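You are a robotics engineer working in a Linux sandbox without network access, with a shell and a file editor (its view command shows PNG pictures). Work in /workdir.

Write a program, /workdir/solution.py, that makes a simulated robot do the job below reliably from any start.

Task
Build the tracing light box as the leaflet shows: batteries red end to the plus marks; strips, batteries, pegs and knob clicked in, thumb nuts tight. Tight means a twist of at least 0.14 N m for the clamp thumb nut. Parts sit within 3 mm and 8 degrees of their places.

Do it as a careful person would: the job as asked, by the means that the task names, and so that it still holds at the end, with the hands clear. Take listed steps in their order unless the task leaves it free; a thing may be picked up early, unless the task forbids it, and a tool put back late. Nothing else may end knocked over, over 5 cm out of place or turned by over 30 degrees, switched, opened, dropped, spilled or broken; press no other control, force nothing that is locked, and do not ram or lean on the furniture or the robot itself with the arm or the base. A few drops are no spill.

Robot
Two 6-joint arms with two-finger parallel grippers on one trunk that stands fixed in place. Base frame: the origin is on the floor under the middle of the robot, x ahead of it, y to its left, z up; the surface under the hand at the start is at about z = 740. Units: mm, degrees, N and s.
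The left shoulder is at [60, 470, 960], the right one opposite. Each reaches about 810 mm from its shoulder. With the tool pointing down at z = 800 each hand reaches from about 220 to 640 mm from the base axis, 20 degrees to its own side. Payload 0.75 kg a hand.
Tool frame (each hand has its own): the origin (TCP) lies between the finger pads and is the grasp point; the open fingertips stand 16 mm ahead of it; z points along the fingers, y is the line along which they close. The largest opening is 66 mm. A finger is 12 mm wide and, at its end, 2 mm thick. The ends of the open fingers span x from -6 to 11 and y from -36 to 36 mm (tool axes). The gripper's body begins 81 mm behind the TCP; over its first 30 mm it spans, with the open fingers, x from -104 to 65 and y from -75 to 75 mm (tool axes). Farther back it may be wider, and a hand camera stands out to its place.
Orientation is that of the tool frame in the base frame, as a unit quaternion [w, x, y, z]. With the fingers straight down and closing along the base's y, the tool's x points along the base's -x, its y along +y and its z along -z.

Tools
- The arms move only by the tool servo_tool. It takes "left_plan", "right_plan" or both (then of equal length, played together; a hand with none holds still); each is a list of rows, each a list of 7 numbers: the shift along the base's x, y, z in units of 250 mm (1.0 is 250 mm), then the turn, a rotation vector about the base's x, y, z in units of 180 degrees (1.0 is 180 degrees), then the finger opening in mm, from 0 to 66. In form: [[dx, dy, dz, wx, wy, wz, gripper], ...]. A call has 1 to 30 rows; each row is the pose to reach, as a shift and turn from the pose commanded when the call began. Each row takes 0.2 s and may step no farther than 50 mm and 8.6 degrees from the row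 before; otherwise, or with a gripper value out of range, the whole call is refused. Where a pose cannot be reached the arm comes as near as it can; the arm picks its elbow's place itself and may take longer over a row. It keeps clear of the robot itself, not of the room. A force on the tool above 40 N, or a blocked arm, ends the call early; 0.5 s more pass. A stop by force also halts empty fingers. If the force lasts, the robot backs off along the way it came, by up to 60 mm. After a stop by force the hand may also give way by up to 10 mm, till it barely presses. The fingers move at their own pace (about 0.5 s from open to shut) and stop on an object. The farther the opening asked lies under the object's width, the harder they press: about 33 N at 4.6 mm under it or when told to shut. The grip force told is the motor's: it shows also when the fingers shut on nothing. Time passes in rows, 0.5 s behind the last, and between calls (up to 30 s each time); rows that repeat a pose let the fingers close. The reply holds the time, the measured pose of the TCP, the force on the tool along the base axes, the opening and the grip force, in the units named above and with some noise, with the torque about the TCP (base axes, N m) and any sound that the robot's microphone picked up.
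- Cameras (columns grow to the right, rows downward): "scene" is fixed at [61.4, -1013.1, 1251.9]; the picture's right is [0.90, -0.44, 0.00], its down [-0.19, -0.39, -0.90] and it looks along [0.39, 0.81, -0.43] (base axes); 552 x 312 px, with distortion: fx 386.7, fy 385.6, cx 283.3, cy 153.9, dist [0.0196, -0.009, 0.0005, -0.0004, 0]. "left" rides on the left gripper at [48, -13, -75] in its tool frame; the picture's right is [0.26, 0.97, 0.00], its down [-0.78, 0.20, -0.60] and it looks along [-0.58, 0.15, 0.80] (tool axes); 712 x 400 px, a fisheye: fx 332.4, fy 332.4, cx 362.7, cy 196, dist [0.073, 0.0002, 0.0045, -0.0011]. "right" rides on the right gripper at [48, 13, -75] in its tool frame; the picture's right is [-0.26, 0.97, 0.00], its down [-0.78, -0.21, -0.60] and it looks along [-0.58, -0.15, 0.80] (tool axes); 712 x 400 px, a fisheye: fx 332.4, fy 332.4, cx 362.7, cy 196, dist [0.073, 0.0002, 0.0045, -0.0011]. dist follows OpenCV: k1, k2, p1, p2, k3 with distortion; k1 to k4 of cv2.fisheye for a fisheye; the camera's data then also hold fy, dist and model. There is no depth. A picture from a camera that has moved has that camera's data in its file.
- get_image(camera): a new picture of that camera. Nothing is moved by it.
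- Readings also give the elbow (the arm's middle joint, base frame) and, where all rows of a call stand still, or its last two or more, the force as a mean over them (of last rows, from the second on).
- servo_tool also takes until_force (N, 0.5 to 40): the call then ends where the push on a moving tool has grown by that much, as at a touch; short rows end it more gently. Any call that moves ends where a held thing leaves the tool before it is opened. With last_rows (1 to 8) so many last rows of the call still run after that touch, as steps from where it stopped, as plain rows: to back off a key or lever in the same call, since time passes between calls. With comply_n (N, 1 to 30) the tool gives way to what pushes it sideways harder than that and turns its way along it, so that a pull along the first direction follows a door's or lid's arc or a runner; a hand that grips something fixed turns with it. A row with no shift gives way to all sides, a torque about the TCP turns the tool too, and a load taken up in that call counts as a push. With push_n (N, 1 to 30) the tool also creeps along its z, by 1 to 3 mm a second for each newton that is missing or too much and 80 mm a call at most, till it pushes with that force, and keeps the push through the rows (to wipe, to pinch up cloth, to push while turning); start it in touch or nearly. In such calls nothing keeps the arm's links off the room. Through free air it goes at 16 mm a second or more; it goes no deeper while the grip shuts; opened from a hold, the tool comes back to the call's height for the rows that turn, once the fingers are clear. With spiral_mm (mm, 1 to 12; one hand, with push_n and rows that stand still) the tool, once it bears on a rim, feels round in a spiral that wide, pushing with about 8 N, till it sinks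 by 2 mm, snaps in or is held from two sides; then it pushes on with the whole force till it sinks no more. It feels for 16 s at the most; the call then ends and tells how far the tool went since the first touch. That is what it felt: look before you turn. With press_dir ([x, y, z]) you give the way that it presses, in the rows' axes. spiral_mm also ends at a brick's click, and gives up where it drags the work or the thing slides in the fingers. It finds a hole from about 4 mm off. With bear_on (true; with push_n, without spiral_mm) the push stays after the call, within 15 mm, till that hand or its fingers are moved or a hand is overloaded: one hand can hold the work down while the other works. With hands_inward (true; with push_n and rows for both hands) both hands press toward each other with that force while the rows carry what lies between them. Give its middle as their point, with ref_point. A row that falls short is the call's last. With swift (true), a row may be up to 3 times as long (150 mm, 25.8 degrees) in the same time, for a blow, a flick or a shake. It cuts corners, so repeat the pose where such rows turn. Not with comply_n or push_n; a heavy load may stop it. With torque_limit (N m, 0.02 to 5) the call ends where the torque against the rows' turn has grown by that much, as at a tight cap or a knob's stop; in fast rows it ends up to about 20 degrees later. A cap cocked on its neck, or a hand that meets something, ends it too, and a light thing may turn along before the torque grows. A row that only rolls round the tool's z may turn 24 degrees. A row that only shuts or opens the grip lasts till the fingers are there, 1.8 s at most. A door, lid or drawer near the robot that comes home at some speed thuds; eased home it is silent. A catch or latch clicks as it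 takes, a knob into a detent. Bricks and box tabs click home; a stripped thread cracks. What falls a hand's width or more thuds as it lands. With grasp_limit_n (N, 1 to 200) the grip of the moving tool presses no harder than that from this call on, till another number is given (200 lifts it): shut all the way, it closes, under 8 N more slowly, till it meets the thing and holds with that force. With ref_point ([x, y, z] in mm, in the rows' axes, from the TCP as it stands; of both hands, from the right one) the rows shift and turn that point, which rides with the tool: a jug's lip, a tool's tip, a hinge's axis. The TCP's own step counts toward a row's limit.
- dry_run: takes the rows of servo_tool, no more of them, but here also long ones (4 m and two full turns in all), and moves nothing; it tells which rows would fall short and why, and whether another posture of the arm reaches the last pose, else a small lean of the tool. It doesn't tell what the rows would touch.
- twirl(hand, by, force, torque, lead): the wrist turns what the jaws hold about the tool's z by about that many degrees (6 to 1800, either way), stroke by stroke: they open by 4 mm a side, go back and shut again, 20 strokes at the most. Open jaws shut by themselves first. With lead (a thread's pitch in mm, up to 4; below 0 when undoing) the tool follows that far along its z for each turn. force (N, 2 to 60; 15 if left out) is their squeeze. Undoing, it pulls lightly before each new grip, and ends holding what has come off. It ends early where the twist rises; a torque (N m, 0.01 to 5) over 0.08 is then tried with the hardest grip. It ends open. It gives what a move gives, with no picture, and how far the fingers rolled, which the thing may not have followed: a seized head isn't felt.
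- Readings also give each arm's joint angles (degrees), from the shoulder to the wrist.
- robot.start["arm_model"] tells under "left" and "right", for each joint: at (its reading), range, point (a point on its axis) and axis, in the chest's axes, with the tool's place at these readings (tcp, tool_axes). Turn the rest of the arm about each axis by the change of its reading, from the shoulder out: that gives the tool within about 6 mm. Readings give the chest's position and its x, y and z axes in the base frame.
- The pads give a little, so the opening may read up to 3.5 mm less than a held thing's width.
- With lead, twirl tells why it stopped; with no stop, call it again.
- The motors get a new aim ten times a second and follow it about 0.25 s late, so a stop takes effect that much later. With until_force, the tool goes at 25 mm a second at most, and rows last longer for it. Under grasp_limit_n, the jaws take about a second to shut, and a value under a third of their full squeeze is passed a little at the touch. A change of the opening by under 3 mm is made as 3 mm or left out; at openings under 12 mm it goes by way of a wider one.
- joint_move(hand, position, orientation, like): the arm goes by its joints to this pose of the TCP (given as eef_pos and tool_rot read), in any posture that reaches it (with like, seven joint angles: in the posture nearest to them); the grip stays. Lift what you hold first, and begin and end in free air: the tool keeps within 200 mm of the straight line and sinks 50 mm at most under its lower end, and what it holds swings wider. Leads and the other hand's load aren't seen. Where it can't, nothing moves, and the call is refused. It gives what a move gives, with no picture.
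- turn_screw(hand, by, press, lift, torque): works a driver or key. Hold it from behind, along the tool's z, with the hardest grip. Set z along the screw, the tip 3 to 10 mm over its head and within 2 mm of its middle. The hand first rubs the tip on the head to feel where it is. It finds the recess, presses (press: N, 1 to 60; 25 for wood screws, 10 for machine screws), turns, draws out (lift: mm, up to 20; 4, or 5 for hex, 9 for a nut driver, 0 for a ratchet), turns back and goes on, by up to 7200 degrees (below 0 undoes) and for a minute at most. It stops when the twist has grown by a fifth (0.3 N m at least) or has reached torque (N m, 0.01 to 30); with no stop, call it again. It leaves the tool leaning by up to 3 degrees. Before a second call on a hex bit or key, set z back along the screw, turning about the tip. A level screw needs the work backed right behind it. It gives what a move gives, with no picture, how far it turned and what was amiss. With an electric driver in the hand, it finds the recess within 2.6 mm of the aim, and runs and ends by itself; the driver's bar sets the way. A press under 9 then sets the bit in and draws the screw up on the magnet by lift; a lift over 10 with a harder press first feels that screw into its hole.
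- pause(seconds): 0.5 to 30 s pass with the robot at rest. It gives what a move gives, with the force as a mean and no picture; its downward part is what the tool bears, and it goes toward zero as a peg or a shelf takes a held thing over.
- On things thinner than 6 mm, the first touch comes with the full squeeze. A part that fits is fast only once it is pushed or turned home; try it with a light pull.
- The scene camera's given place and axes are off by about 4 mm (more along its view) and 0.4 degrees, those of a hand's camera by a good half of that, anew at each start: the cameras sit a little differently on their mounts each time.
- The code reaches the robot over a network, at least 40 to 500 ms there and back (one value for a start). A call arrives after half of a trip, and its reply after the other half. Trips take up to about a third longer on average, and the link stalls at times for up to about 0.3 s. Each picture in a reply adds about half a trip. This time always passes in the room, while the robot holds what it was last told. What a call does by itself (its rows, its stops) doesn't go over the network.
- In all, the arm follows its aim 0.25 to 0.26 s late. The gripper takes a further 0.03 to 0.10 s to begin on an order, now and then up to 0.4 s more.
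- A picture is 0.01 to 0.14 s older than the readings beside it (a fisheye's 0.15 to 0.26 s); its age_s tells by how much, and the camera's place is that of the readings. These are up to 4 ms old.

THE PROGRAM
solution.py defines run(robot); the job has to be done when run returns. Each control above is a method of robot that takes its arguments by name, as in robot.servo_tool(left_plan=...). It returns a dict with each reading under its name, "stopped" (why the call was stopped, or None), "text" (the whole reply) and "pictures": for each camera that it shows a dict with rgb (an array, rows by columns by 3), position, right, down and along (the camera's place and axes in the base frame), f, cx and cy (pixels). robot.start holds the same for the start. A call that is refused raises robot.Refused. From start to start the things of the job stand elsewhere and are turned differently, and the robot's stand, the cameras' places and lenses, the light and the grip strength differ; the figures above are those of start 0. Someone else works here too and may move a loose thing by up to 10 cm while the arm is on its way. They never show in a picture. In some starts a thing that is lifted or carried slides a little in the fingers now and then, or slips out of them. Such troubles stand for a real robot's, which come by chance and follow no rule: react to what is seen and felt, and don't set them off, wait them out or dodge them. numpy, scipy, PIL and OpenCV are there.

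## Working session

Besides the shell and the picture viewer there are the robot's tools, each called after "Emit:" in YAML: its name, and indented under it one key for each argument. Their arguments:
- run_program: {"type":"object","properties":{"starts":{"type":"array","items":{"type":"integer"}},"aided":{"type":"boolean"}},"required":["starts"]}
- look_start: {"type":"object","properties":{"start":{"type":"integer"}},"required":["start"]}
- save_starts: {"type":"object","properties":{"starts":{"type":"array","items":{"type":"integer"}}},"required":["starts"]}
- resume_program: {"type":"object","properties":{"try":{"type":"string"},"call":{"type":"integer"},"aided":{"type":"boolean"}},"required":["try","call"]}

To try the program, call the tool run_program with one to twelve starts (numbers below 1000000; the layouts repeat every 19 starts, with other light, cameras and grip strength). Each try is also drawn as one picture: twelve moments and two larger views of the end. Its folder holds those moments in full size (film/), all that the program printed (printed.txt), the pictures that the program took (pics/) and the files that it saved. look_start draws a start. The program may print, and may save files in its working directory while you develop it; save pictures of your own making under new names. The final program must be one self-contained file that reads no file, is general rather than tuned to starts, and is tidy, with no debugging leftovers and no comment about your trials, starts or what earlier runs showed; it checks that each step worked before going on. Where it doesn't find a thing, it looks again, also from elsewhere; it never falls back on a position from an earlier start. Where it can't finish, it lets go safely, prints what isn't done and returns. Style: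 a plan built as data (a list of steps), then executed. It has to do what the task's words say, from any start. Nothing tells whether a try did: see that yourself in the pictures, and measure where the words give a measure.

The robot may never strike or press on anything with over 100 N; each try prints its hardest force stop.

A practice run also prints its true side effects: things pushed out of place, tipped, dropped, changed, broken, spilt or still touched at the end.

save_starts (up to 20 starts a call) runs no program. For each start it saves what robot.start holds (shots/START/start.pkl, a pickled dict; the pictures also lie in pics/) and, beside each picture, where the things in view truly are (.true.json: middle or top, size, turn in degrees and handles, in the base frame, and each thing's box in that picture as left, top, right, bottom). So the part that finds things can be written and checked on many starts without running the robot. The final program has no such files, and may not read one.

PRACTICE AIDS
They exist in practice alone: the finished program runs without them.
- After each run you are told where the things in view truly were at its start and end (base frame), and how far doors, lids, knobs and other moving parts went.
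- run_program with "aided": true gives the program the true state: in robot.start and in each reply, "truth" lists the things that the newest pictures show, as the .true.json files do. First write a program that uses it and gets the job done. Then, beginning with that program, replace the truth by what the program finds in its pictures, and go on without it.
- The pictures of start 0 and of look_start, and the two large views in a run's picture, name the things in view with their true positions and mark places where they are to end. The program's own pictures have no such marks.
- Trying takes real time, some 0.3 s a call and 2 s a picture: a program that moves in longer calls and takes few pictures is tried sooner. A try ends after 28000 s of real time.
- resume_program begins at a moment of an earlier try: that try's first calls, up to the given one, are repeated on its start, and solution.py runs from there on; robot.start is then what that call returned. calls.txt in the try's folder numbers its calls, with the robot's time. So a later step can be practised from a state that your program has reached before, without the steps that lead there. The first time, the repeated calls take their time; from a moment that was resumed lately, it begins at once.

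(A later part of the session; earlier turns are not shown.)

Emit:
run_program:
  starts: [95,96,101,103,104,106,69,108,128,100]

```text
start 95: the program ran to its end; ended at 1868 s after 816 calls; force stops 0; side effects: none; picture: runs/043_start95/film.png
truly, at the start (base frame, mm): diffuser panel middle [536.0, 243.0, 762.0], turned -112.0 degrees; peg bar middle [385.0, 165.0, 761.0], turned -90.0 degrees; scale bar middle [325.0, 165.0, 761.0], turned -90.0 degrees; battery middle [654.0, -323.0, 747.0], turned -88.0 degrees; battery middle [606.0, -543.0, 747.0], turned -150.0 degrees; battery middle [448.0, -410.0, 756.0], turned 8.0 degrees; battery middle [369.0, -367.0, 756.0], turned 150.0 degrees; led strip middle [530.0, -285.0, 755.0], turned -90.0 degrees; led strip middle [337.0, -272.0, 755.0], turned -70.0 degrees; led strip middle [511.0, -399.0, 755.0], turned 155.0 degrees; led strip middle [598.0, -438.0, 755.0], turned -135.0 degrees; led strip middle [376.0, -533.0, 746.0], turned 178.0 degrees; clamp thumb nut middle [286.0, 34.0, 755.0], turned 92.0 degrees; clamp thumb nut middle [545.0, 77.0, 755.0], turned -93.0 degrees; clamp thumb nut middle [399.0, 16.0, 755.0], turned -85.0 degrees; clamp thumb nut middle [398.0, -118.0, 755.0], turned 130.0 degrees
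truly, at the end (base frame, mm): diffuser panel middle [506.0, -66.0, 787.0], turned -91.0 degrees; peg bar middle [575.0, -69.0, 786.0], turned -91.0 degrees; scale bar middle [437.0, -65.0, 786.0], turned -91.0 degrees; battery middle [476.0, -201.0, 770.0], turned -92.0 degrees; battery middle [536.0, -202.0, 770.0], turned -92.0 degrees; battery middle [506.0, -202.0, 770.0], turned -91.0 degrees; battery middle [566.0, -203.0, 770.0], turned -92.0 degrees; clamp thumb nut middle [439.0, 13.0, 796.0], turned 172.0 degrees; clamp thumb nut middle [577.0, 10.0, 796.0], turned 38.0 degrees; clamp thumb nut middle [435.0, -143.0, 796.0], turned 25.0 degrees; clamp thumb nut middle [573.0, -146.0, 796.0], turned -122.0 degrees; flat peg middle [576.0, -29.0, 793.0], turned 89.0 degrees; round peg middle [575.0, -69.0, 794.0], turned -56.0 degrees; flat peg middle [573.0, -109.0, 793.0], turned 88.0 degrees; dimmer knob middle [443.0, -200.0, 773.0], turned 19.0 degrees; light box project board middle [445.0, -105.0, 749.0], turned -91.0 degrees
The light box is built.

start 96: the program ran to its end; ended at 2419 s after 1015 calls; force stops 2, the hardest at 40 N; side effects: none; picture: runs/043_start96/film.png
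truly, at the start (base frame, mm): diffuser panel middle [515.0, 215.0, 765.0], turned -90.0 degrees; peg bar middle [385.0, 215.0, 761.0], turned -90.0 degrees; scale bar middle [325.0, 215.0, 761.0], turned -90.0 degrees; battery middle [437.0, -309.0, 756.0], turned 114.0 degrees; battery middle [358.0, -199.0, 756.0], turned 163.0 degrees; battery middle [320.0, -290.0, 756.0], turned -24.0 degrees; battery middle [440.0, -479.0, 747.0], turned -133.0 degrees; led strip middle [485.0, -207.0, 755.0], turned -90.0 degrees; led strip middle [550.0, -297.0, 755.0], turned -136.0 degrees; led strip middle [527.0, -519.0, 746.0], turned -164.0 degrees; led strip middle [555.0, -413.0, 755.0], turned 154.0 degrees; led strip middle [630.0, -367.0, 746.0], turned 93.0 degrees; clamp thumb nut middle [346.0, 96.0, 755.0], turned -172.0 degrees; clamp thumb nut middle [290.0, 143.0, 755.0], turned -5.0 degrees; clamp thumb nut middle [355.0, -44.0, 755.0], turned -76.0 degrees; clamp thumb nut middle [300.0, -82.0, 755.0], turned 23.0 degrees
truly, at the end (base frame, mm): diffuser panel middle [506.0, -21.0, 787.0], turned -93.0 degrees; peg bar middle [576.0, -25.0, 786.0], turned -94.0 degrees; scale bar middle [438.0, -18.0, 786.0], turned -93.0 degrees; battery middle [504.0, -157.0, 770.0], turned -93.0 degrees; battery middle [534.0, -158.0, 770.0], turned -94.0 degrees; battery middle [474.0, -155.0, 770.0], turned -93.0 degrees; battery middle [564.0, -160.0, 770.0], turned -93.0 degrees; clamp thumb nut middle [580.0, 52.0, 796.0], turned -111.0 degrees; clamp thumb nut middle [442.0, 60.0, 796.0], turned 63.0 degrees; clamp thumb nut middle [572.0, -103.0, 796.0], turned -7.0 degrees; clamp thumb nut middle [434.0, -96.0, 796.0], turned 123.0 degrees; flat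 peg middle [573.0, -65.0, 793.0], turned 87.0 degrees; round peg middle [576.0, -25.0, 794.0], turned -96.0 degrees; flat peg middle [578.0, 15.0, 792.0], turned 87.0 degrees; dimmer knob middle [441.0, -153.0, 773.0], turned 153.0 degrees
The light box is built.

start 101: the program ran to its end; ended at 2301 s after 902 calls; force stops 0; side effects: none; picture: runs/043_start101/film.png
truly, at the start (base frame, mm): diffuser panel middle [535.0, 393.0, 762.0], turned -20.0 degrees; peg bar middle [385.0, 315.0, 761.0], turned -90.0 degrees; scale bar middle [325.0, 315.0, 761.0], turned -90.0 degrees; battery middle [560.0, -343.0, 751.0], turned 102.0 degrees; battery middle [348.0, -49.0, 756.0], turned -110.0 degrees; battery middle [483.0, -196.0, 756.0], turned 110.0 degrees; battery middle [423.0, -383.0, 747.0], turned 146.0 degrees; led strip middle [555.0, -147.0, 755.0], turned -157.0 degrees; led strip middle [341.0, -332.0, 753.0], turned -130.0 degrees; led strip middle [447.0, -334.0, 746.0], turned 96.0 degrees; led strip middle [530.0, -255.0, 755.0], turned -90.0 degrees; led strip middle [439.0, -168.0, 755.0], turned 174.0 degrees; clamp thumb nut middle [595.0, 225.0, 755.0], turned -122.0 degrees; clamp thumb nut middle [294.0, 196.0, 755.0], turned 148.0 degrees; clamp thumb nut middle [535.0, 225.0, 755.0], turned -150.0 degrees; clamp thumb nut middle [384.0, 50.0, 755.0], turned 82.0 degrees
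truly, at the end (base frame, mm): diffuser panel middle [506.0, 89.0, 787.0], turned -91.0 degrees; peg bar middle [575.0, 87.0, 786.0], turned -91.0 degrees; scale bar middle [438.0, 90.0, 786.0], turned -91.0 degrees; battery middle [508.0, -46.0, 770.0], turned -91.0 degrees; battery middle [568.0, -48.0, 770.0], turned -91.0 degrees; battery middle [478.0, -46.0, 770.0], turned -92.0 degrees; battery middle [538.0, -47.0, 770.0], turned -90.0 degrees; clamp thumb nut middle [574.0, 9.0, 796.0], turned -66.0 degrees; clamp thumb nut middle [439.0, 168.0, 796.0], turned -112.0 degrees; clamp thumb nut middle [577.0, 165.0, 796.0], turned -51.0 degrees; clamp thumb nut middle [436.0, 12.0, 796.0], turned 167.0 degrees; flat peg middle [576.0, 127.0, 792.0], turned 89.0 degrees; round peg middle [575.0, 87.0, 793.0], turned 18.0 degrees; flat peg middle [575.0, 47.0, 793.0], turned 88.0 degrees; dimmer knob middle [445.0, -45.0, 773.0], turned 9.0 degrees; yellow t-shirt middle [719.0, -483.0, 774.0], its own corners (two of the hem, then the upper outer ends) [[788.0, -483.0, 742.0], [731.0, -483.0, 741.0], [690.0, -389.0, 741.0], [778.0, -565.0, 745.0]], the middle of its top edge [628.0, -478.0, 741.0], 21% lying open
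The light box is built.

start 103: the program crashed; ended at 2310 s after 958 calls; force stops 0; side effects: none; picture: runs/043_start103/film.png
truly, at the start (base frame, mm): diffuser panel middle [565.0, 265.0, 765.0], turned -90.0 degrees; peg bar middle [435.0, 265.0, 761.0], turned -90.0 degrees; scale bar middle [375.0, 265.0, 761.0], turned -90.0 degrees; battery middle [411.0, -227.0, 756.0], turned -91.0 degrees; battery middle [364.0, -332.0, 756.0], turned 151.0 degrees; battery middle [377.0, -96.0, 756.0], turned 79.0 degrees; battery middle [642.0, -421.0, 747.0], turned -125.0 degrees; led strip middle [679.0, -219.0, 746.0], turned 5.0 degrees; led strip middle [583.0, -270.0, 755.0], turned 11.0 degrees; led strip middle [506.0, -316.0, 755.0], turned -12.0 degrees; led strip middle [573.0, -440.0, 746.0], turned -21.0 degrees; led strip middle [650.0, -327.0, 755.0], turned 34.0 degrees; clamp thumb nut middle [447.0, 113.0, 755.0], turned 147.0 degrees; clamp thumb nut middle [397.0, 101.0, 755.0], turned 136.0 degrees; clamp thumb nut middle [404.0, 32.0, 755.0], turned -95.0 degrees; clamp thumb nut middle [340.0, -15.0, 755.0], turned 107.0 degrees
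truly, at the end (base frame, mm): diffuser panel middle [576.0, 50.0, 787.0], turned -88.0 degrees; peg bar middle [645.0, 53.0, 786.0], turned -88.0 degrees; scale bar middle [508.0, 46.0, 786.0], turned -88.0 degrees; battery middle [616.0, -84.0, 770.0], turned -88.0 degrees; battery middle [556.0, -86.0, 770.0], turned -88.0 degrees; battery middle [646.0, -83.0, 770.0], turned -88.0 degrees; battery middle [586.0, -85.0, 770.0], turned -87.0 degrees; clamp thumb nut middle [642.0, 130.0, 796.0], turned -147.0 degrees; clamp thumb nut middle [504.0, 125.0, 796.0], turned -158.0 degrees; clamp thumb nut middle [649.0, -26.0, 796.0], turned -25.0 degrees; flat peg middle [643.0, 93.0, 793.0], turned 93.0 degrees; round peg middle [645.0, 53.0, 793.0], turned 122.0 degrees; flat peg middle [646.0, 13.0, 793.0], turned 93.0 degrees; light box project board middle [519.0, 7.0, 749.0], turned -88.0 degrees; light box case middle [578.0, 7.0, 773.0], turned -88.0 degrees; light box leaflet middle [832.0, -76.0, 873.0], turned -84.0 degrees
Traceback (most recent call last):
  File "solution.py", line 2658, in carry_out
    step.action(builder)
    ~~~~~~~~~~~^^^^^^^^^
  File "solution.py", line 2609, in push_board_back
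    self.slide_board(self.home)
    ~~~~~~~~~~~~~~~~^^^^^^^^^^^
  File "solution.py", line 2240, in slide_board
    raise Trouble("the board has not slid far enough")
<run_path>.Trouble: the board has not slid far enough

During handling of the above exception, another exception occurred:

Traceback (most recent call last):
  File "solution.py", line 2675, in run
    trouble = carry_out(builder, step)
  File "solution.py", line 2668, in carry_out
    shun(builder.last_move.arm, step.part, builder.last_move.grip)
    ~~~~^^^^^^^^^^^^^^^^^^^^^^^^^^^^^^^^^^^^^^^^^^^^^^^^^^^^^^^^^^
  File "solution.py", line 1417, in shun
    tools = grips(name)[0]
            ~~~~~^^^^^^
  File "solution.py", line 1401, in grips
    kind, found = KINDS[name], []
                  ~~~~~^^^^^^
KeyError: None

start 104: the program ran to its end; ended at 2148 s after 840 calls; force stops 0; side effects: none; picture: runs/043_start104/film.png
truly, at the start (base frame, mm): diffuser panel middle [527.0, 386.0, 765.0], turned -93.0 degrees; peg bar middle [385.0, 365.0, 761.0], turned -90.0 degrees; scale bar middle [325.0, 365.0, 761.0], turned -90.0 degrees; battery middle [401.0, -336.0, 747.0], turned -71.0 degrees; battery middle [377.0, -88.0, 756.0], turned 45.0 degrees; battery middle [386.0, -235.0, 756.0], turned -172.0 degrees; battery middle [448.0, -331.0, 747.0], turned -115.0 degrees; led strip middle [530.0, -85.0, 755.0], turned -90.0 degrees; led strip middle [530.0, -125.0, 755.0], turned -90.0 degrees; led strip middle [530.0, -165.0, 755.0], turned -90.0 degrees; led strip middle [629.0, -228.0, 746.0], turned -100.0 degrees; led strip middle [551.0, -287.0, 753.0], turned 20.0 degrees; clamp thumb nut middle [378.0, 229.0, 755.0], turned -130.0 degrees; clamp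 thumb nut middle [359.0, 176.0, 755.0], turned -67.0 degrees; clamp thumb nut middle [358.0, 111.0, 755.0], turned -172.0 degrees; clamp thumb nut middle [291.0, -83.0, 755.0], turned 72.0 degrees
truly, at the end (base frame, mm): diffuser panel middle [512.0, 142.0, 787.0], turned -91.0 degrees; peg bar middle [582.0, 142.0, 786.0], turned -91.0 degrees; scale bar middle [444.0, 143.0, 786.0], turned 90.0 degrees; battery middle [576.0, 6.0, 770.0], turned -91.0 degrees; battery middle [486.0, 7.0, 770.0], turned -90.0 degrees; battery middle [516.0, 7.0, 770.0], turned -90.0 degrees; battery middle [546.0, 6.0, 771.0], turned -90.0 degrees; clamp thumb nut middle [583.0, 219.0, 796.0], turned -32.0 degrees; clamp thumb nut middle [443.0, 64.0, 796.0], turned 23.0 degrees; clamp thumb nut middle [581.0, 63.0, 796.0], turned -19.0 degrees; clamp thumb nut middle [445.0, 220.0, 796.0], turned 55.0 degrees; flat peg middle [582.0, 182.0, 793.0], turned 89.0 degrees; round peg middle [582.0, 142.0, 793.0], turned 65.0 degrees; flat peg middle [581.0, 102.0, 793.0], turned 89.0 degrees; dimmer knob middle [453.0, 7.0, 773.0], turned 31.0 degrees; light box project board middle [453.0, 103.0, 749.0], turned -91.0 degrees
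The light box is built.

start 106: the program ran to its end; ended at 2343 s after 978 calls; force stops 0; side effects: none; picture: runs/043_start106/film.png
truly, at the start (base frame, mm): diffuser panel middle [586.0, 401.0, 762.0], turned 49.0 degrees; peg bar middle [435.0, 315.0, 761.0], turned -90.0 degrees; scale bar middle [375.0, 315.0, 761.0], turned -90.0 degrees; battery middle [382.0, -49.0, 756.0], turned -145.0 degrees; battery middle [383.0, -366.0, 747.0], turned -58.0 degrees; battery middle [600.0, -106.0, 756.0], turned -5.0 degrees; battery middle [484.0, -361.0, 747.0], turned -1.0 degrees; led strip middle [580.0, -135.0, 755.0], turned -90.0 degrees; led strip middle [580.0, -175.0, 755.0], turned -90.0 degrees; led strip middle [433.0, -57.0, 755.0], turned -170.0 degrees; led strip middle [580.0, -255.0, 755.0], turned -90.0 degrees; led strip middle [430.0, -180.0, 755.0], turned 176.0 degrees; clamp thumb nut middle [410.0, 182.0, 755.0], turned 91.0 degrees; clamp thumb nut middle [427.0, 115.0, 755.0], turned -90.0 degrees; clamp thumb nut middle [339.0, 78.0, 755.0], turned 120.0 degrees; clamp thumb nut middle [385.0, 3.0, 755.0], turned -180.0 degrees
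truly, at the end (base frame, mm): diffuser panel middle [553.0, 92.0, 787.0], turned 91.0 degrees; peg bar middle [621.0, 93.0, 786.0], turned -89.0 degrees; scale bar middle [483.0, 92.0, 786.0], turned -89.0 degrees; battery middle [619.0, -42.0, 770.0], turned -89.0 degrees; battery middle [559.0, -43.0, 770.0], turned -89.0 degrees; battery middle [529.0, -43.0, 770.0], turned -89.0 degrees; battery middle [589.0, -43.0, 770.0], turned -89.0 degrees; clamp thumb nut middle [482.0, 169.0, 796.0], turned -176.0 degrees; clamp thumb nut middle [620.0, 171.0, 796.0], turned 12.0 degrees; clamp thumb nut middle [485.0, 13.0, 796.0], turned -157.0 degrees; clamp thumb nut middle [623.0, 15.0, 796.0], turned -103.0 degrees; flat peg middle [621.0, 134.0, 793.0], turned -89.0 degrees; round peg middle [621.0, 93.0, 793.0], turned -37.0 degrees; flat peg middle [622.0, 54.0, 793.0], turned 91.0 degrees; dimmer knob middle [496.0, -44.0, 773.0], turned 146.0 degrees
The light box is built.

start 69: the program ran to its end; ended at 2130 s after 919 calls; force stops 1, the hardest at 40 N; side effects: none; picture: runs/043_start69/film.png
truly, at the start (base frame, mm): diffuser panel middle [540.0, 388.0, 762.0], turned 174.0 degrees; peg bar middle [385.0, 315.0, 761.0], turned -90.0 degrees; scale bar middle [325.0, 315.0, 761.0], turned -90.0 degrees; battery middle [319.0, -355.0, 747.0], turned -144.0 degrees; battery middle [385.0, -89.0, 756.0], turned 78.0 degrees; battery middle [382.0, -237.0, 756.0], turned -92.0 degrees; battery middle [451.0, -285.0, 756.0], turned 94.0 degrees; led strip middle [564.0, -136.0, 755.0], turned -96.0 degrees; led strip middle [415.0, -355.0, 752.0], turned -2.0 degrees; led strip middle [486.0, -341.0, 753.0], turned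 -9.0 degrees; led strip middle [304.0, -216.0, 755.0], turned 173.0 degrees; led strip middle [570.0, -331.0, 754.0], turned 10.0 degrees; clamp thumb nut middle [568.0, 250.0, 755.0], turned -145.0 degrees; clamp thumb nut middle [386.0, 161.0, 755.0], turned 8.0 degrees; clamp thumb nut middle [377.0, 60.0, 755.0], turned -90.0 degrees; clamp thumb nut middle [377.0, 5.0, 755.0], turned -90.0 degrees
truly, at the end (base frame, mm): diffuser panel middle [505.0, 89.0, 787.0], turned 90.0 degrees; peg bar middle [574.0, 88.0, 786.0], turned -90.0 degrees; scale bar middle [436.0, 89.0, 786.0], turned -90.0 degrees; battery middle [479.0, -46.0, 770.0], turned -91.0 degrees; battery middle [539.0, -46.0, 770.0], turned -90.0 degrees; battery middle [509.0, -46.0, 770.0], turned -90.0 degrees; battery middle [569.0, -46.0, 771.0], turned -90.0 degrees; clamp thumb nut middle [436.0, 11.0, 796.0], turned -71.0 degrees; clamp thumb nut middle [574.0, 167.0, 796.0], turned 111.0 degrees; clamp thumb nut middle [436.0, 167.0, 796.0], turned 13.0 degrees; clamp thumb nut middle [574.0, 11.0, 796.0], turned -6.0 degrees; flat peg middle [574.0, 128.0, 792.0], turned -90.0 degrees; round peg middle [574.0, 88.0, 793.0], turned 73.0 degrees; flat peg middle [574.0, 48.0, 793.0], turned 90.0 degrees; dimmer knob middle [446.0, -46.0, 773.0], turned -79.0 degrees
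The light box is built.

start 108: the program ran to its end; ended at 2343 s after 868 calls; force stops 0; side effects: none; picture: runs/043_start108/film.png
truly, at the start (base frame, mm): diffuser panel middle [536.0, 259.0, 765.0], turned 86.0 degrees; peg bar middle [385.0, 265.0, 761.0], turned -90.0 degrees; scale bar middle [325.0, 265.0, 761.0], turned -90.0 degrees; battery middle [391.0, -424.0, 747.0], turned -94.0 degrees; battery middle [384.0, -253.0, 756.0], turned -1.0 degrees; battery middle [339.0, -427.0, 747.0], turned -115.0 degrees; battery middle [497.0, -433.0, 747.0], turned 153.0 degrees; led strip middle [514.0, -249.0, 755.0], turned 176.0 degrees; led strip middle [333.0, -133.0, 755.0], turned -86.0 degrees; led strip middle [509.0, -323.0, 755.0], turned -85.0 degrees; led strip middle [438.0, -206.0, 755.0], turned 174.0 degrees; led strip middle [678.0, -404.0, 746.0], turned -81.0 degrees; clamp thumb nut middle [399.0, 54.0, 755.0], turned 98.0 degrees; clamp thumb nut middle [297.0, 138.0, 755.0], turned -155.0 degrees; clamp thumb nut middle [377.0, 10.0, 755.0], turned -90.0 degrees; clamp thumb nut middle [299.0, -9.0, 755.0], turned -8.0 degrees
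truly, at the end (base frame, mm): diffuser panel middle [504.0, 47.0, 787.0], turned 89.0 degrees; peg bar middle [572.0, 47.0, 786.0], turned -91.0 degrees; scale bar middle [435.0, 49.0, 786.0], turned -91.0 degrees; battery middle [536.0, -87.0, 770.0], turned -91.0 degrees; battery middle [506.0, -87.0, 770.0], turned -91.0 degrees; battery middle [476.0, -87.0, 770.0], turned -91.0 degrees; battery middle [566.0, -88.0, 770.0], turned -91.0 degrees; clamp thumb nut middle [572.0, -31.0, 796.0], turned -168.0 degrees; clamp thumb nut middle [434.0, -29.0, 796.0], turned -126.0 degrees; clamp thumb nut middle [574.0, 125.0, 796.0], turned 16.0 degrees; clamp thumb nut middle [436.0, 127.0, 796.0], turned 27.0 degrees; flat peg middle [572.0, 7.0, 792.0], turned 90.0 degrees; round peg middle [572.0, 47.0, 793.0], turned -169.0 degrees; flat peg middle [573.0, 87.0, 794.0], turned 89.0 degrees; dimmer knob middle [443.0, -86.0, 773.0], turned -153.0 degrees
The light box is built.

start 128: the program ran to its end; ended at 2253 s after 886 calls; force stops 0; side effects: none; picture: runs/043_start128/film.png
truly, at the start (base frame, mm): diffuser panel middle [565.0, 265.0, 765.0], turned -90.0 degrees; peg bar middle [435.0, 265.0, 761.0], turned -90.0 degrees; scale bar middle [375.0, 265.0, 761.0], turned -90.0 degrees; battery middle [497.0, -465.0, 747.0], turned -124.0 degrees; battery middle [420.0, -292.0, 756.0], turned 180.0 degrees; battery middle [355.0, -141.0, 756.0], turned -166.0 degrees; battery middle [707.0, -388.0, 747.0], turned -95.0 degrees; led strip middle [739.0, -244.0, 746.0], turned 7.0 degrees; led strip middle [552.0, -185.0, 755.0], turned 134.0 degrees; led strip middle [591.0, -424.0, 746.0], turned 108.0 degrees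; led strip middle [597.0, -262.0, 755.0], turned -107.0 degrees; led strip middle [430.0, -211.0, 755.0], turned 158.0 degrees; clamp thumb nut middle [451.0, 148.0, 755.0], turned -93.0 degrees; clamp thumb nut middle [446.0, 52.0, 755.0], turned -173.0 degrees; clamp thumb nut middle [437.0, 12.0, 755.0], turned -116.0 degrees; clamp thumb nut middle [427.0, -45.0, 755.0], turned -90.0 degrees
truly, at the end (base frame, mm): diffuser panel middle [569.0, 25.0, 787.0], turned -93.0 degrees; peg bar middle [638.0, 21.0, 786.0], turned -94.0 degrees; scale bar middle [501.0, 29.0, 786.0], turned -94.0 degrees; battery middle [594.0, -112.0, 770.0], turned -94.0 degrees; battery middle [564.0, -110.0, 770.0], turned -93.0 degrees; battery middle [624.0, -114.0, 770.0], turned -94.0 degrees; battery middle [534.0, -108.0, 770.0], turned -94.0 degrees; clamp thumb nut middle [505.0, 107.0, 796.0], turned -17.0 degrees; clamp thumb nut middle [643.0, 98.0, 796.0], turned -99.0 degrees; clamp thumb nut middle [633.0, -58.0, 796.0], turned -17.0 degrees; clamp thumb nut middle [495.0, -49.0, 796.0], turned -8.0 degrees; flat peg middle [636.0, -19.0, 793.0], turned 86.0 degrees; flat peg middle [641.0, 61.0, 792.0], turned 86.0 degrees; dimmer knob middle [501.0, -106.0, 773.0], turned -19.0 degrees
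The light box is built.

start 100: the program ran to its end; ended at 2187 s after 812 calls; force stops 0; side effects: none; picture: runs/043_start100/film.png
truly, at the start (base frame, mm): diffuser panel middle [499.0, 216.0, 765.0], turned 83.0 degrees; peg bar middle [385.0, 165.0, 761.0], turned -90.0 degrees; scale bar middle [325.0, 165.0, 761.0], turned -90.0 degrees; battery middle [306.0, -417.0, 756.0], turned 71.0 degrees; battery middle [623.0, -502.0, 747.0], turned 68.0 degrees; battery middle [547.0, -276.0, 756.0], turned -4.0 degrees; battery middle [529.0, -551.0, 747.0], turned -15.0 degrees; led strip middle [493.0, -414.0, 755.0], turned -91.0 degrees; led strip middle [616.0, -354.0, 755.0], turned 72.0 degrees; led strip middle [473.0, -366.0, 755.0], turned -111.0 degrees; led strip middle [338.0, -528.0, 746.0], turned -38.0 degrees; led strip middle [530.0, -445.0, 755.0], turned -90.0 degrees; clamp thumb nut middle [382.0, -31.0, 755.0], turned -106.0 degrees; clamp thumb nut middle [298.0, -69.0, 755.0], turned -33.0 degrees; clamp thumb nut middle [619.0, -90.0, 749.0], turned -142.0 degrees; clamp thumb nut middle [288.0, -245.0, 755.0], turned 79.0 degrees
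truly, at the end (base frame, mm): diffuser panel middle [504.0, -64.0, 787.0], turned 89.0 degrees; peg bar middle [573.0, -66.0, 786.0], turned -91.0 degrees; scale bar middle [435.0, -63.0, 786.0], turned -91.0 degrees; battery middle [476.0, -199.0, 770.0], turned -91.0 degrees; battery middle [506.0, -199.0, 770.0], turned -92.0 degrees; battery middle [566.0, -200.0, 770.0], turned -90.0 degrees; battery middle [536.0, -200.0, 770.0], turned -91.0 degrees; clamp thumb nut middle [572.0, -143.0, 796.0], turned -25.0 degrees; clamp thumb nut middle [434.0, -141.0, 796.0], turned 108.0 degrees; clamp thumb nut middle [437.0, 15.0, 796.0], turned -158.0 degrees; clamp thumb nut middle [575.0, 13.0, 796.0], turned -56.0 degrees; flat peg middle [573.0, -106.0, 793.0], turned 89.0 degrees; dimmer knob middle [443.0, -198.0, 773.0], turned -62.0 degrees; light box project board middle [444.0, -103.0, 749.0], turned -91.0 degrees; light box case middle [504.0, -107.0, 773.0], turned -91.0 degrees
The light box is built.
```

```bash
cd /workdir && sed -n 2150,2275p solution.py && echo ...... && sed -n 2560,2681p solution.py
```

```text
    def plan_drag(self, thing, hook):
        """How to drag a part off what it lies against, the shut fingers on top of it, or (with hook) from afar,
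        the fingers behind it: the arm, the tool's pose and the shift, or None."""
        others, middle = self.surroundings(thing), thing.pose[:3, 3]
        outline = apply(thing.pose, thing.shape.skin)
        standing = Scene([(BOARD if level(outline).max() < 0 else FITTINGS, HERE)] + others[2:])
        shoulders = apply(self.calibration.base_pose(), [shoulder(side) for side in SIDE])

        def room(shift):
            return standing.distance(outline + shift, 16).min()

        def too_far(shift):
            return hook * max(np.linalg.norm((middle + shift - shoulders)[:, :2], axis=1).min() - EASY_REACH, 0)
        if thing.kind.raised or room(0) < -3:
            return None
        shifts = [length * rot(Z, a) @ X for length in (14, 22, 30, 60, 90) for a in range(0, 360, 15) if hook or length <= 30]
        shifts = [shift for shift in shifts if (level(outline + shift + 8 * unit(shift)) == level(outline)).all()
                  and min(room(u * shift) for u in np.linspace(0.1, 0.9, 6)) > min(room(0), 1) - 0.8]
        for shift in sorted(shifts, key=lambda shift: too_far(shift) / 5 + norm(shift) / 20 - room(shift))[:12]:
            point = np.r_[middle[:2], outline[:, 2].max()]
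            if too_far(shift) < too_far(0) - 25:
                behind = middle - np.arange(60)[:, None] * unit(shift)
                point = np.r_[behind[np.argmax(Scene([(thing.shape, thing.pose)]).distance(behind) > 7), :2], point[2] - 3]
            elif room(0) > min(room(shift) - 4, 10):
                continue
            with suppress(Trouble):
                passed = [(shape, shifted(T, -u * shift)) for u in np.linspace(0, 1, int(norm(shift) / 8) + 2) for shape, T in others]
                return *best_tool(self.arms.values(), finger_tools(point), 0, passed, shift, spare=1.5), shift
        return None

    def drag(self, thing, arm, tool, shift):
        """Drags a part as planned, unless a close look shows that it lies elsewhere."""
        planned = thing.pose
        self.make_way(arm)
        self.reach_for(arm, self.over(arm, tool), OPEN)
        self.sight(thing, arm)
        if norm(gap(planned, thing.pose)[:3]) > 10:
            return
        tool = shifted(tool, gap(planned, thing.pose)[:3])
        self.reach_for(arm, shifted(tool, 14 * Z), 0)
        arm.glide(shifted(tool, 5 * Z), 5)
        arm.glide(shifted(tool, -1.5 * Z), 3)
        path = arm.leeway(np.array([shifted(tool, u * shift) for u in np.r_[0, 0, 0, eased(int(norm(shift) / 8) + 9), 1, 1]]))[0]
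        arm.send(np.array(arm.leading(path, arm.joints)[0]) + arm.bend(path[-1], -5 * Z, apply(tool, TIP) + shift))
        self.let_go(arm, 0)
        thing.pose = shifted(thing.pose, shift)
        self.sight(thing, arm)

    def unblock(self, thing):
        """Takes away a loose part that lies close beside this one; tells whether there was one."""
        outline = apply(thing.pose, thing.shape.skin)
        gaps = {other: Scene([(other.shape, other.pose)]).distance(outline, 30).min()
                for other in self.things if other is not thing and not other.built_in and other.shape.size < 60}
        return any(self.move_aside(other) for other in sorted(gaps, key=gaps.get) if gaps[other] < 22)

    def slide_board(self, distance):
        """Slides the board by its rack until the box stands this far ahead of the robot."""
        before = self.calibration.base_pose()
        shift = before[:3, 0] * (distance - inv(before)[0, 3]) * (1, 1, 0)
        ys, turns = np.arange(-66, 67, 6), [rot(Z, yaw) @ rot(Y, tilt) @ DOWN for yaw in (90, -90) for tilt in np.arange(-40, 41, 5)]
        tools = np.array([pose((RACK_X, y, 1.6 + 4.8 * abs(axes[2, 0])) - axes @ TIP, axes) for y in ys for axes in turns])
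        arm, tool = best_tool(self.arms.values(), tools, 32, self.on_table(), shift, np.repeat(np.abs(ys + 40) / 25, len(turns)))
        self.make_way(arm)
        self.reach_for(arm, shifted(tool, 22 * Z), 32)
        if not self.look(arm).registered:
            raise Trouble("the rack cannot be made out")
        arm.glide(tool, 6)
        arm.set_jaws(0)
        self.doubt_board()
        start, end, force = arm.tool, shifted(tool, shift), 14.0
        for _ in range(24):
            left = arm.miss(end) * (1, 1, 0)
            if left @ unit(shift) < 8 or not 15 < arm.opening < 23:
                break
            way = unit(left + 20 * unit(shift))
            aim = shifted(end, 10 * way - left)
            joints = arm.leeway(aim)[0]
            arm.send([arm.leading([joints], arm.joints)[0][0] + arm.bend(joints, force * way + 6 * Z, apply(aim, TIP))] * 4)
            force = np.clip(force + 0.5 * (6 - (left - arm.miss(end)) @ way), 4, 30)
        arm.relax()
        self.calibration.state[36:38] -= (apply(arm.tool, TIP) - apply(start, TIP))[:2]
        self.calibration.board_moved(7, 2)
        self.let_go(arm, 32)
        for point in ((-110, -90, 0), (-60, 40, 0)):
            joints = self.viewpoint(arm, np.array(point, float), 230)
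            if joints is not None:
                self.travel(arm, joints)
                self.look(arm)
        self.settle_board()
        if abs(inv(self.calibration.base_pose())[0, 3] - distance) > 18:
            raise Trouble("the board has not slid far enough")

    def slide_for(self, thing):
        """Slides the board nearer still for a part on its far side, or back for one on its near side; tells whether it did."""
        distance = HANDY_DISTANCE - 50 * (thing.pose[0, 3] > 0)
        if level(thing.pose[:3, 3]) < 0 or abs(inv(self.calibration.base_pose())[0, 3] - distance) < 25:
            return False
        self.slide_board(distance)
        return True

    def lift_clear(self, arm, by):
        if arm.held and arm.solve(shifted(arm.tool, 10 * Z), -3) is not None:
            self.lift(arm, 10, 5)
        arm.follow(arm.sweep([self.raised(arm, arm.exact_joints(), by)], 10))

    def put_aside(self, arm):
        """Lays the held part on a free spot of the mat, as it is held or with the hand more upright."""
        thing, others = arm.held, self.surroundings(arm.held)
        self.lift_clear(arm, 18)
        held, standing = self.refit_held(arm), [(FITTINGS, HERE)] + others[2:]
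        scene, ahead = Scene(standing), arm.tool[:3, 2]
        ways = list(itertools.product(np.arange(0, tilt_of(arm.tool) + 1, 20), free_spots(standing), np.arange(0, 360, 20)))
        poses = np.array([set_down(thing.kind, spot, rot(Z, turn) @ rot(np.cross(Z, ahead), raised) @ held[:3, :3])
                          for raised, spot, turn in ways])
        costs = np.array([way[0] / 4 + 10 * ramp(scene.distance(apply(T, thing.shape.skin[::3]), 15).min(), 15, 0)
                          for way, T in zip(ways, poses)])
        tools = poses @ inv(arm.hold)
        tools[:, 2, 3] += np.maximum(1.5 - floor_room(tools, arm.opening + 12), 0)
        tool = best_tool([arm], tools, arm.opening + 12, others, 20 * Z, costs + tools[:, 2, 3] / 5)[1]
        self.reach_for(arm, shifted(tool, 20 * Z))
        arm.glide(tool, 6)
        self.let_go(arm, arm.opening + 12)

    def regain_board(self):
        """Finds the board anew, from high above."""
        for arm in self.arms.values():
......
            if not smooth:
                arm.set_jaws(NUT_JAWS if arm.opening > 15 else 0)
                arm.glide(shifted(arm.tool, 16 * Z), 6)
                self.straddle(arm, thing, place, tilt, first)
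            if not smooth or count % 3 == 0 or 0 < height < 1:
                height = self.nut_height(arm, thing, place)
            if height < 1.0:
                resisted, seated = resisted + resistance, seated + turn
            if resisted >= 1.5 or seated > 4:
                return self.let_go(arm, NUT_JAWS)
            if count * turn > 13 or count * turn > 3 and height > max(entered - 1, 4):
                thing.balks += height > 4
                raise Trouble("the nut does not go down its stud")

    def screw_on(self, thing, place):
        beside, above, _ = astray(thing.kind, thing.pose, place)
        thing.clicked &= beside < 5
        if not thing.clicked and (not in_guides(thing, thing.pose, place) or thing.balks % 2 and above > 4):
            move = self.fetch(thing, place)
            self.insert(move)
            self.start_thread(move.arm, place[:3, 3])
            self.let_go(move.arm, move.jaws[1])
            self.inspect(thing, place, move.arm)
        self.tighten(thing, place)

    def complete_stock(self, pictures):
        for round_trip in (SURVEY, SECOND_SURVEY):
            self.things = [thing for thing in self.things if thing.worth > SURE]
            if self.missing():
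                pictures = pictures + self.survey(round_trip)
                self.take_stock(pictures)

    def get_bearings(self):
        for arm in self.arms.values():
            arm.anchor()
        pictures = self.find_board() + self.survey(SURVEY)
        self.home = inv(self.calibration.base_pose())[0, 3]
        leaflet = find_leaflet(pictures)
        self.leaflet = self.leaflet if leaflet is None else leaflet
        self.take_stock(pictures)

    def draw_board_near(self):
        for thing in list(self.things):
            if thing.pose[0, 3] < MAT_X[0] - 3 and MAT_Y[0] - 30 < thing.pose[1, 3] < MAT_Y[1] + 30 and thing.worth > 0.9:
                self.move_aside(thing)
        self.slide_board(HANDY_DISTANCE)
        self.complete_stock([])

    def push_board_back(self):
        self.slide_board(self.home)

    def clear_hands(self):
        for arm in self.arms.values():
            self.park(arm)


# ----------------------------------------------------------------------------------------------
# The plan
# ----------------------------------------------------------------------------------------------

@dataclass
class Step:
    title: str
    action: callable
    part: str = None
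    place: np.ndarray = None


PLAN = [
    Step("find the box and the parts", Builder.get_bearings),
    Step("draw the board within easy reach", Builder.draw_board_near),
    *[Step(f"click in battery {k + 1}", Builder.click_in, "battery", pose((x, HOLDERS_Y, 20.4), ROLLED))
      for k, x in enumerate(HOLDERS_X[::-1])],
    *[Step(f"click in LED strip {k + 1}", Builder.click_in, "strip", pose((0, y, 16.6)))
      for k, y in enumerate((0, 29, -29, 58, -58))],
    Step("lay on the diffuser panel", Builder.set_in, "panel", pose((0, 0, 31.6))),
    Step("put the scale bar on the near studs", Builder.set_in, "scale bar", pose((-70, 0, 37.5))),
    Step("put the peg bar on the far studs", Builder.set_in, "peg bar", pose((70, 0, 37.5))),
    *[Step(f"screw on thumb nut {k + 1}", Builder.screw_on, "nut", pose((x, y, 47.6))) for k, (x, y) in enumerate(STUDS)],
    Step("click in the round peg", Builder.click_in, "round peg", pose((70, 0, 47.3))),
    *[Step(f"click in flat peg {k + 1}", Builder.click_in, "flat peg", pose((70, y, 47.3))) for k, y in enumerate((40, -40))],
    Step("click on the knob", Builder.click_in, "knob", pose((SHAFT_X, HOLDERS_Y, 24))),
    Step("push the board back", Builder.push_board_back),
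    Step("take the hands away", Builder.clear_hands),
]
TRIES = 7


def carry_out(builder, step, trouble=None):
    """Does one step, beginning anew after a trouble; gives the last trouble if it could not be done."""
    builder.begun, builder.watchful = None, builder.home is not None
    for arm in builder.arms.values():
        arm.shunned = {}
    for _ in range(TRIES):
        try:
            if trouble:
                builder.recover(builder.begun)
            if step.part is None:
                step.action(builder)
                return None
            thing, builder.last_move = builder.choose(step.part, step.place), None
            step.action(builder, thing, step.place)
            thing.pose, thing.built_in = step.place, True
            builder.renew_landmark()
            return None
        except (Trouble, ValueError, builder.robot.Refused) as error:
            trouble = error
            if builder.last_move:
                shun(builder.last_move.arm, step.part, builder.last_move.grip)
    return trouble


def run(robot):
    builder = Builder(robot)
    for k, step in enumerate(PLAN):
        trouble = carry_out(builder, step)
        if trouble:
            for last in PLAN[-2:]:
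                carry_out(builder, last, trouble)
            print(f"Stopped, as {trouble}. Not done: " + "; ".join(left.title for left in PLAN[k:-2] or [step]))
            return
    print("The light box is built.")
```

```bash
cd /workdir && ls runs/043_start103 runs/043_start103/film && ls runs/043_start103/pics | wc -l && tail -70 runs/043_start103/calls.txt | cut -c1-220; cat build.py; ls src dev
```

```text
runs/043_start103:
calls.txt
film
film.png
pics
printed.txt
solution.py

runs/043_start103/film:
00_0s.png
01_65s.png
02_114s.png
03_216s.png
04_338s.png
05_523s.png
06_771s.png
07_955s.png
08_1185s.png
09_1548s.png
10_1909s.png
11_2310s.png
418
889 2183.3 s servo_tool
890 2189.1 s servo_tool
891 2189.3 s get_image
892 2193.1 s servo_tool
893 2196.5 s servo_tool
894 2197.6 s servo_tool
895 2198.8 s servo_tool
896 2200.9 s servo_tool
897 2202.8 s servo_tool
898 2204.0 s servo_tool
899 2204.1 s get_image
900 2210.0 s servo_tool
901 2214.3 s servo_tool
902 2214.5 s get_image
903 2216.8 s servo_tool
904 2218.7 s servo_tool
905 2220.4 s servo_tool
906 2221.7 s servo_tool
907 2223.7 s servo_tool
908 2226.6 s servo_tool
909 2226.8 s get_image
910 2228.7 s servo_tool
911 2230.8 s servo_tool
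912 2232.6 s servo_tool
913 2232.9 s get_image
914 2236.8 s servo_tool
915 2240.2 s servo_tool
916 2241.3 s servo_tool
917 2242.6 s servo_tool
918 2244.6 s servo_tool
919 2246.5 s servo_tool
920 2248.2 s servo_tool
921 2248.3 s get_image
922 2253.3 s servo_tool
923 2258.9 s servo_tool
924 2259.1 s get_image
925 2261.5 s servo_tool
926 2262.8 s servo_tool
927 2264.2 s servo_tool
928 2265.7 s servo_tool
929 2267.1 s servo_tool
930 2268.6 s servo_tool
931 2270.1 s servo_tool
932 2271.5 s servo_tool
933 2273.0 s servo_tool
934 2274.4 s servo_tool
935 2275.9 s servo_tool
936 2277.3 s servo_tool
937 2278.8 s servo_tool
938 2280.2 s servo_tool
939 2281.7 s servo_tool
940 2283.2 s servo_tool
941 2284.7 s servo_tool
942 2286.1 s servo_tool
943 2287.5 s servo_tool
944 2289.0 s servo_tool
945 2290.4 s servo_tool
946 2291.9 s servo_tool
947 2293.4 s servo_tool
948 2294.9 s servo_tool
949 2295.9 s servo_tool
950 2296.9 s servo_tool
951 2298.0 s servo_tool
952 2300.1 s servo_tool
953 2302.2 s servo_tool
954 2303.4 s servo_tool
955 2306.3 s servo_tool
956 2306.4 s get_image
957 2309.2 s servo_tool
958 2309.4 s get_image
import glob,sys,re
def source(strip=False):
    s='\n\n'.join(open(f).read().rstrip()+'\n' for f in sorted(glob.glob('/workdir/src/*.py')))
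    return re.sub(r'(?m)^ *trace\(.*\n','',s) if strip else s
if __name__=='__main__':
    # build.py final | build.py LAST [RUN STEP]
    a=sys.argv[1:]
    if a[0]=='final': s=source(True)
    else:
        s=source()+f'\n\nSTEPS={[k for p in a[0].split(",") for k in range(int(p.split("-")[0]),int(p.split("-")[-1])+1)]}\nRESUME={(a[1],int(a[2])) if len(a)>2 else None}\n'+open('/workdir/dev/trace.py').read()
        if len(a)>2:
            import pickle; print('resume at call',pickle.load(open(f'/workdir/runs/{a[1]}/ck{a[2]}.pkl','rb'))['n'])
    open('/workdir/solution.py','w').write(s)
    compile(s,'solution.py','exec')
dev:
an1.py
an2.py
an3.py
close.py
col.py
dimfit.py
e1.py
e10.py
e11.py
e12.py
e2.py
e3.py
e4.py
e5.py
e6.py
e7.py
e8.py
e9.py
ed.py
harness.py
id1.py
off.py
parts0.py
pv.py
sheet.py
sum.py
t_det.py
t_find.py
t_plan.py
t_reach.py
t_reach2.py
trace.py
tt3.py
unused.py
verify.py
z1.py
z2.py

src:
a_base.py
b_shape.py
c_arm.py
d_see.py
e_things.py
f_rig.py
g_arm.py
i_find.py
j_plan.py
k_world.py
l_hands.py
m_seat.py
n_nuts.py
p_plan.py
```

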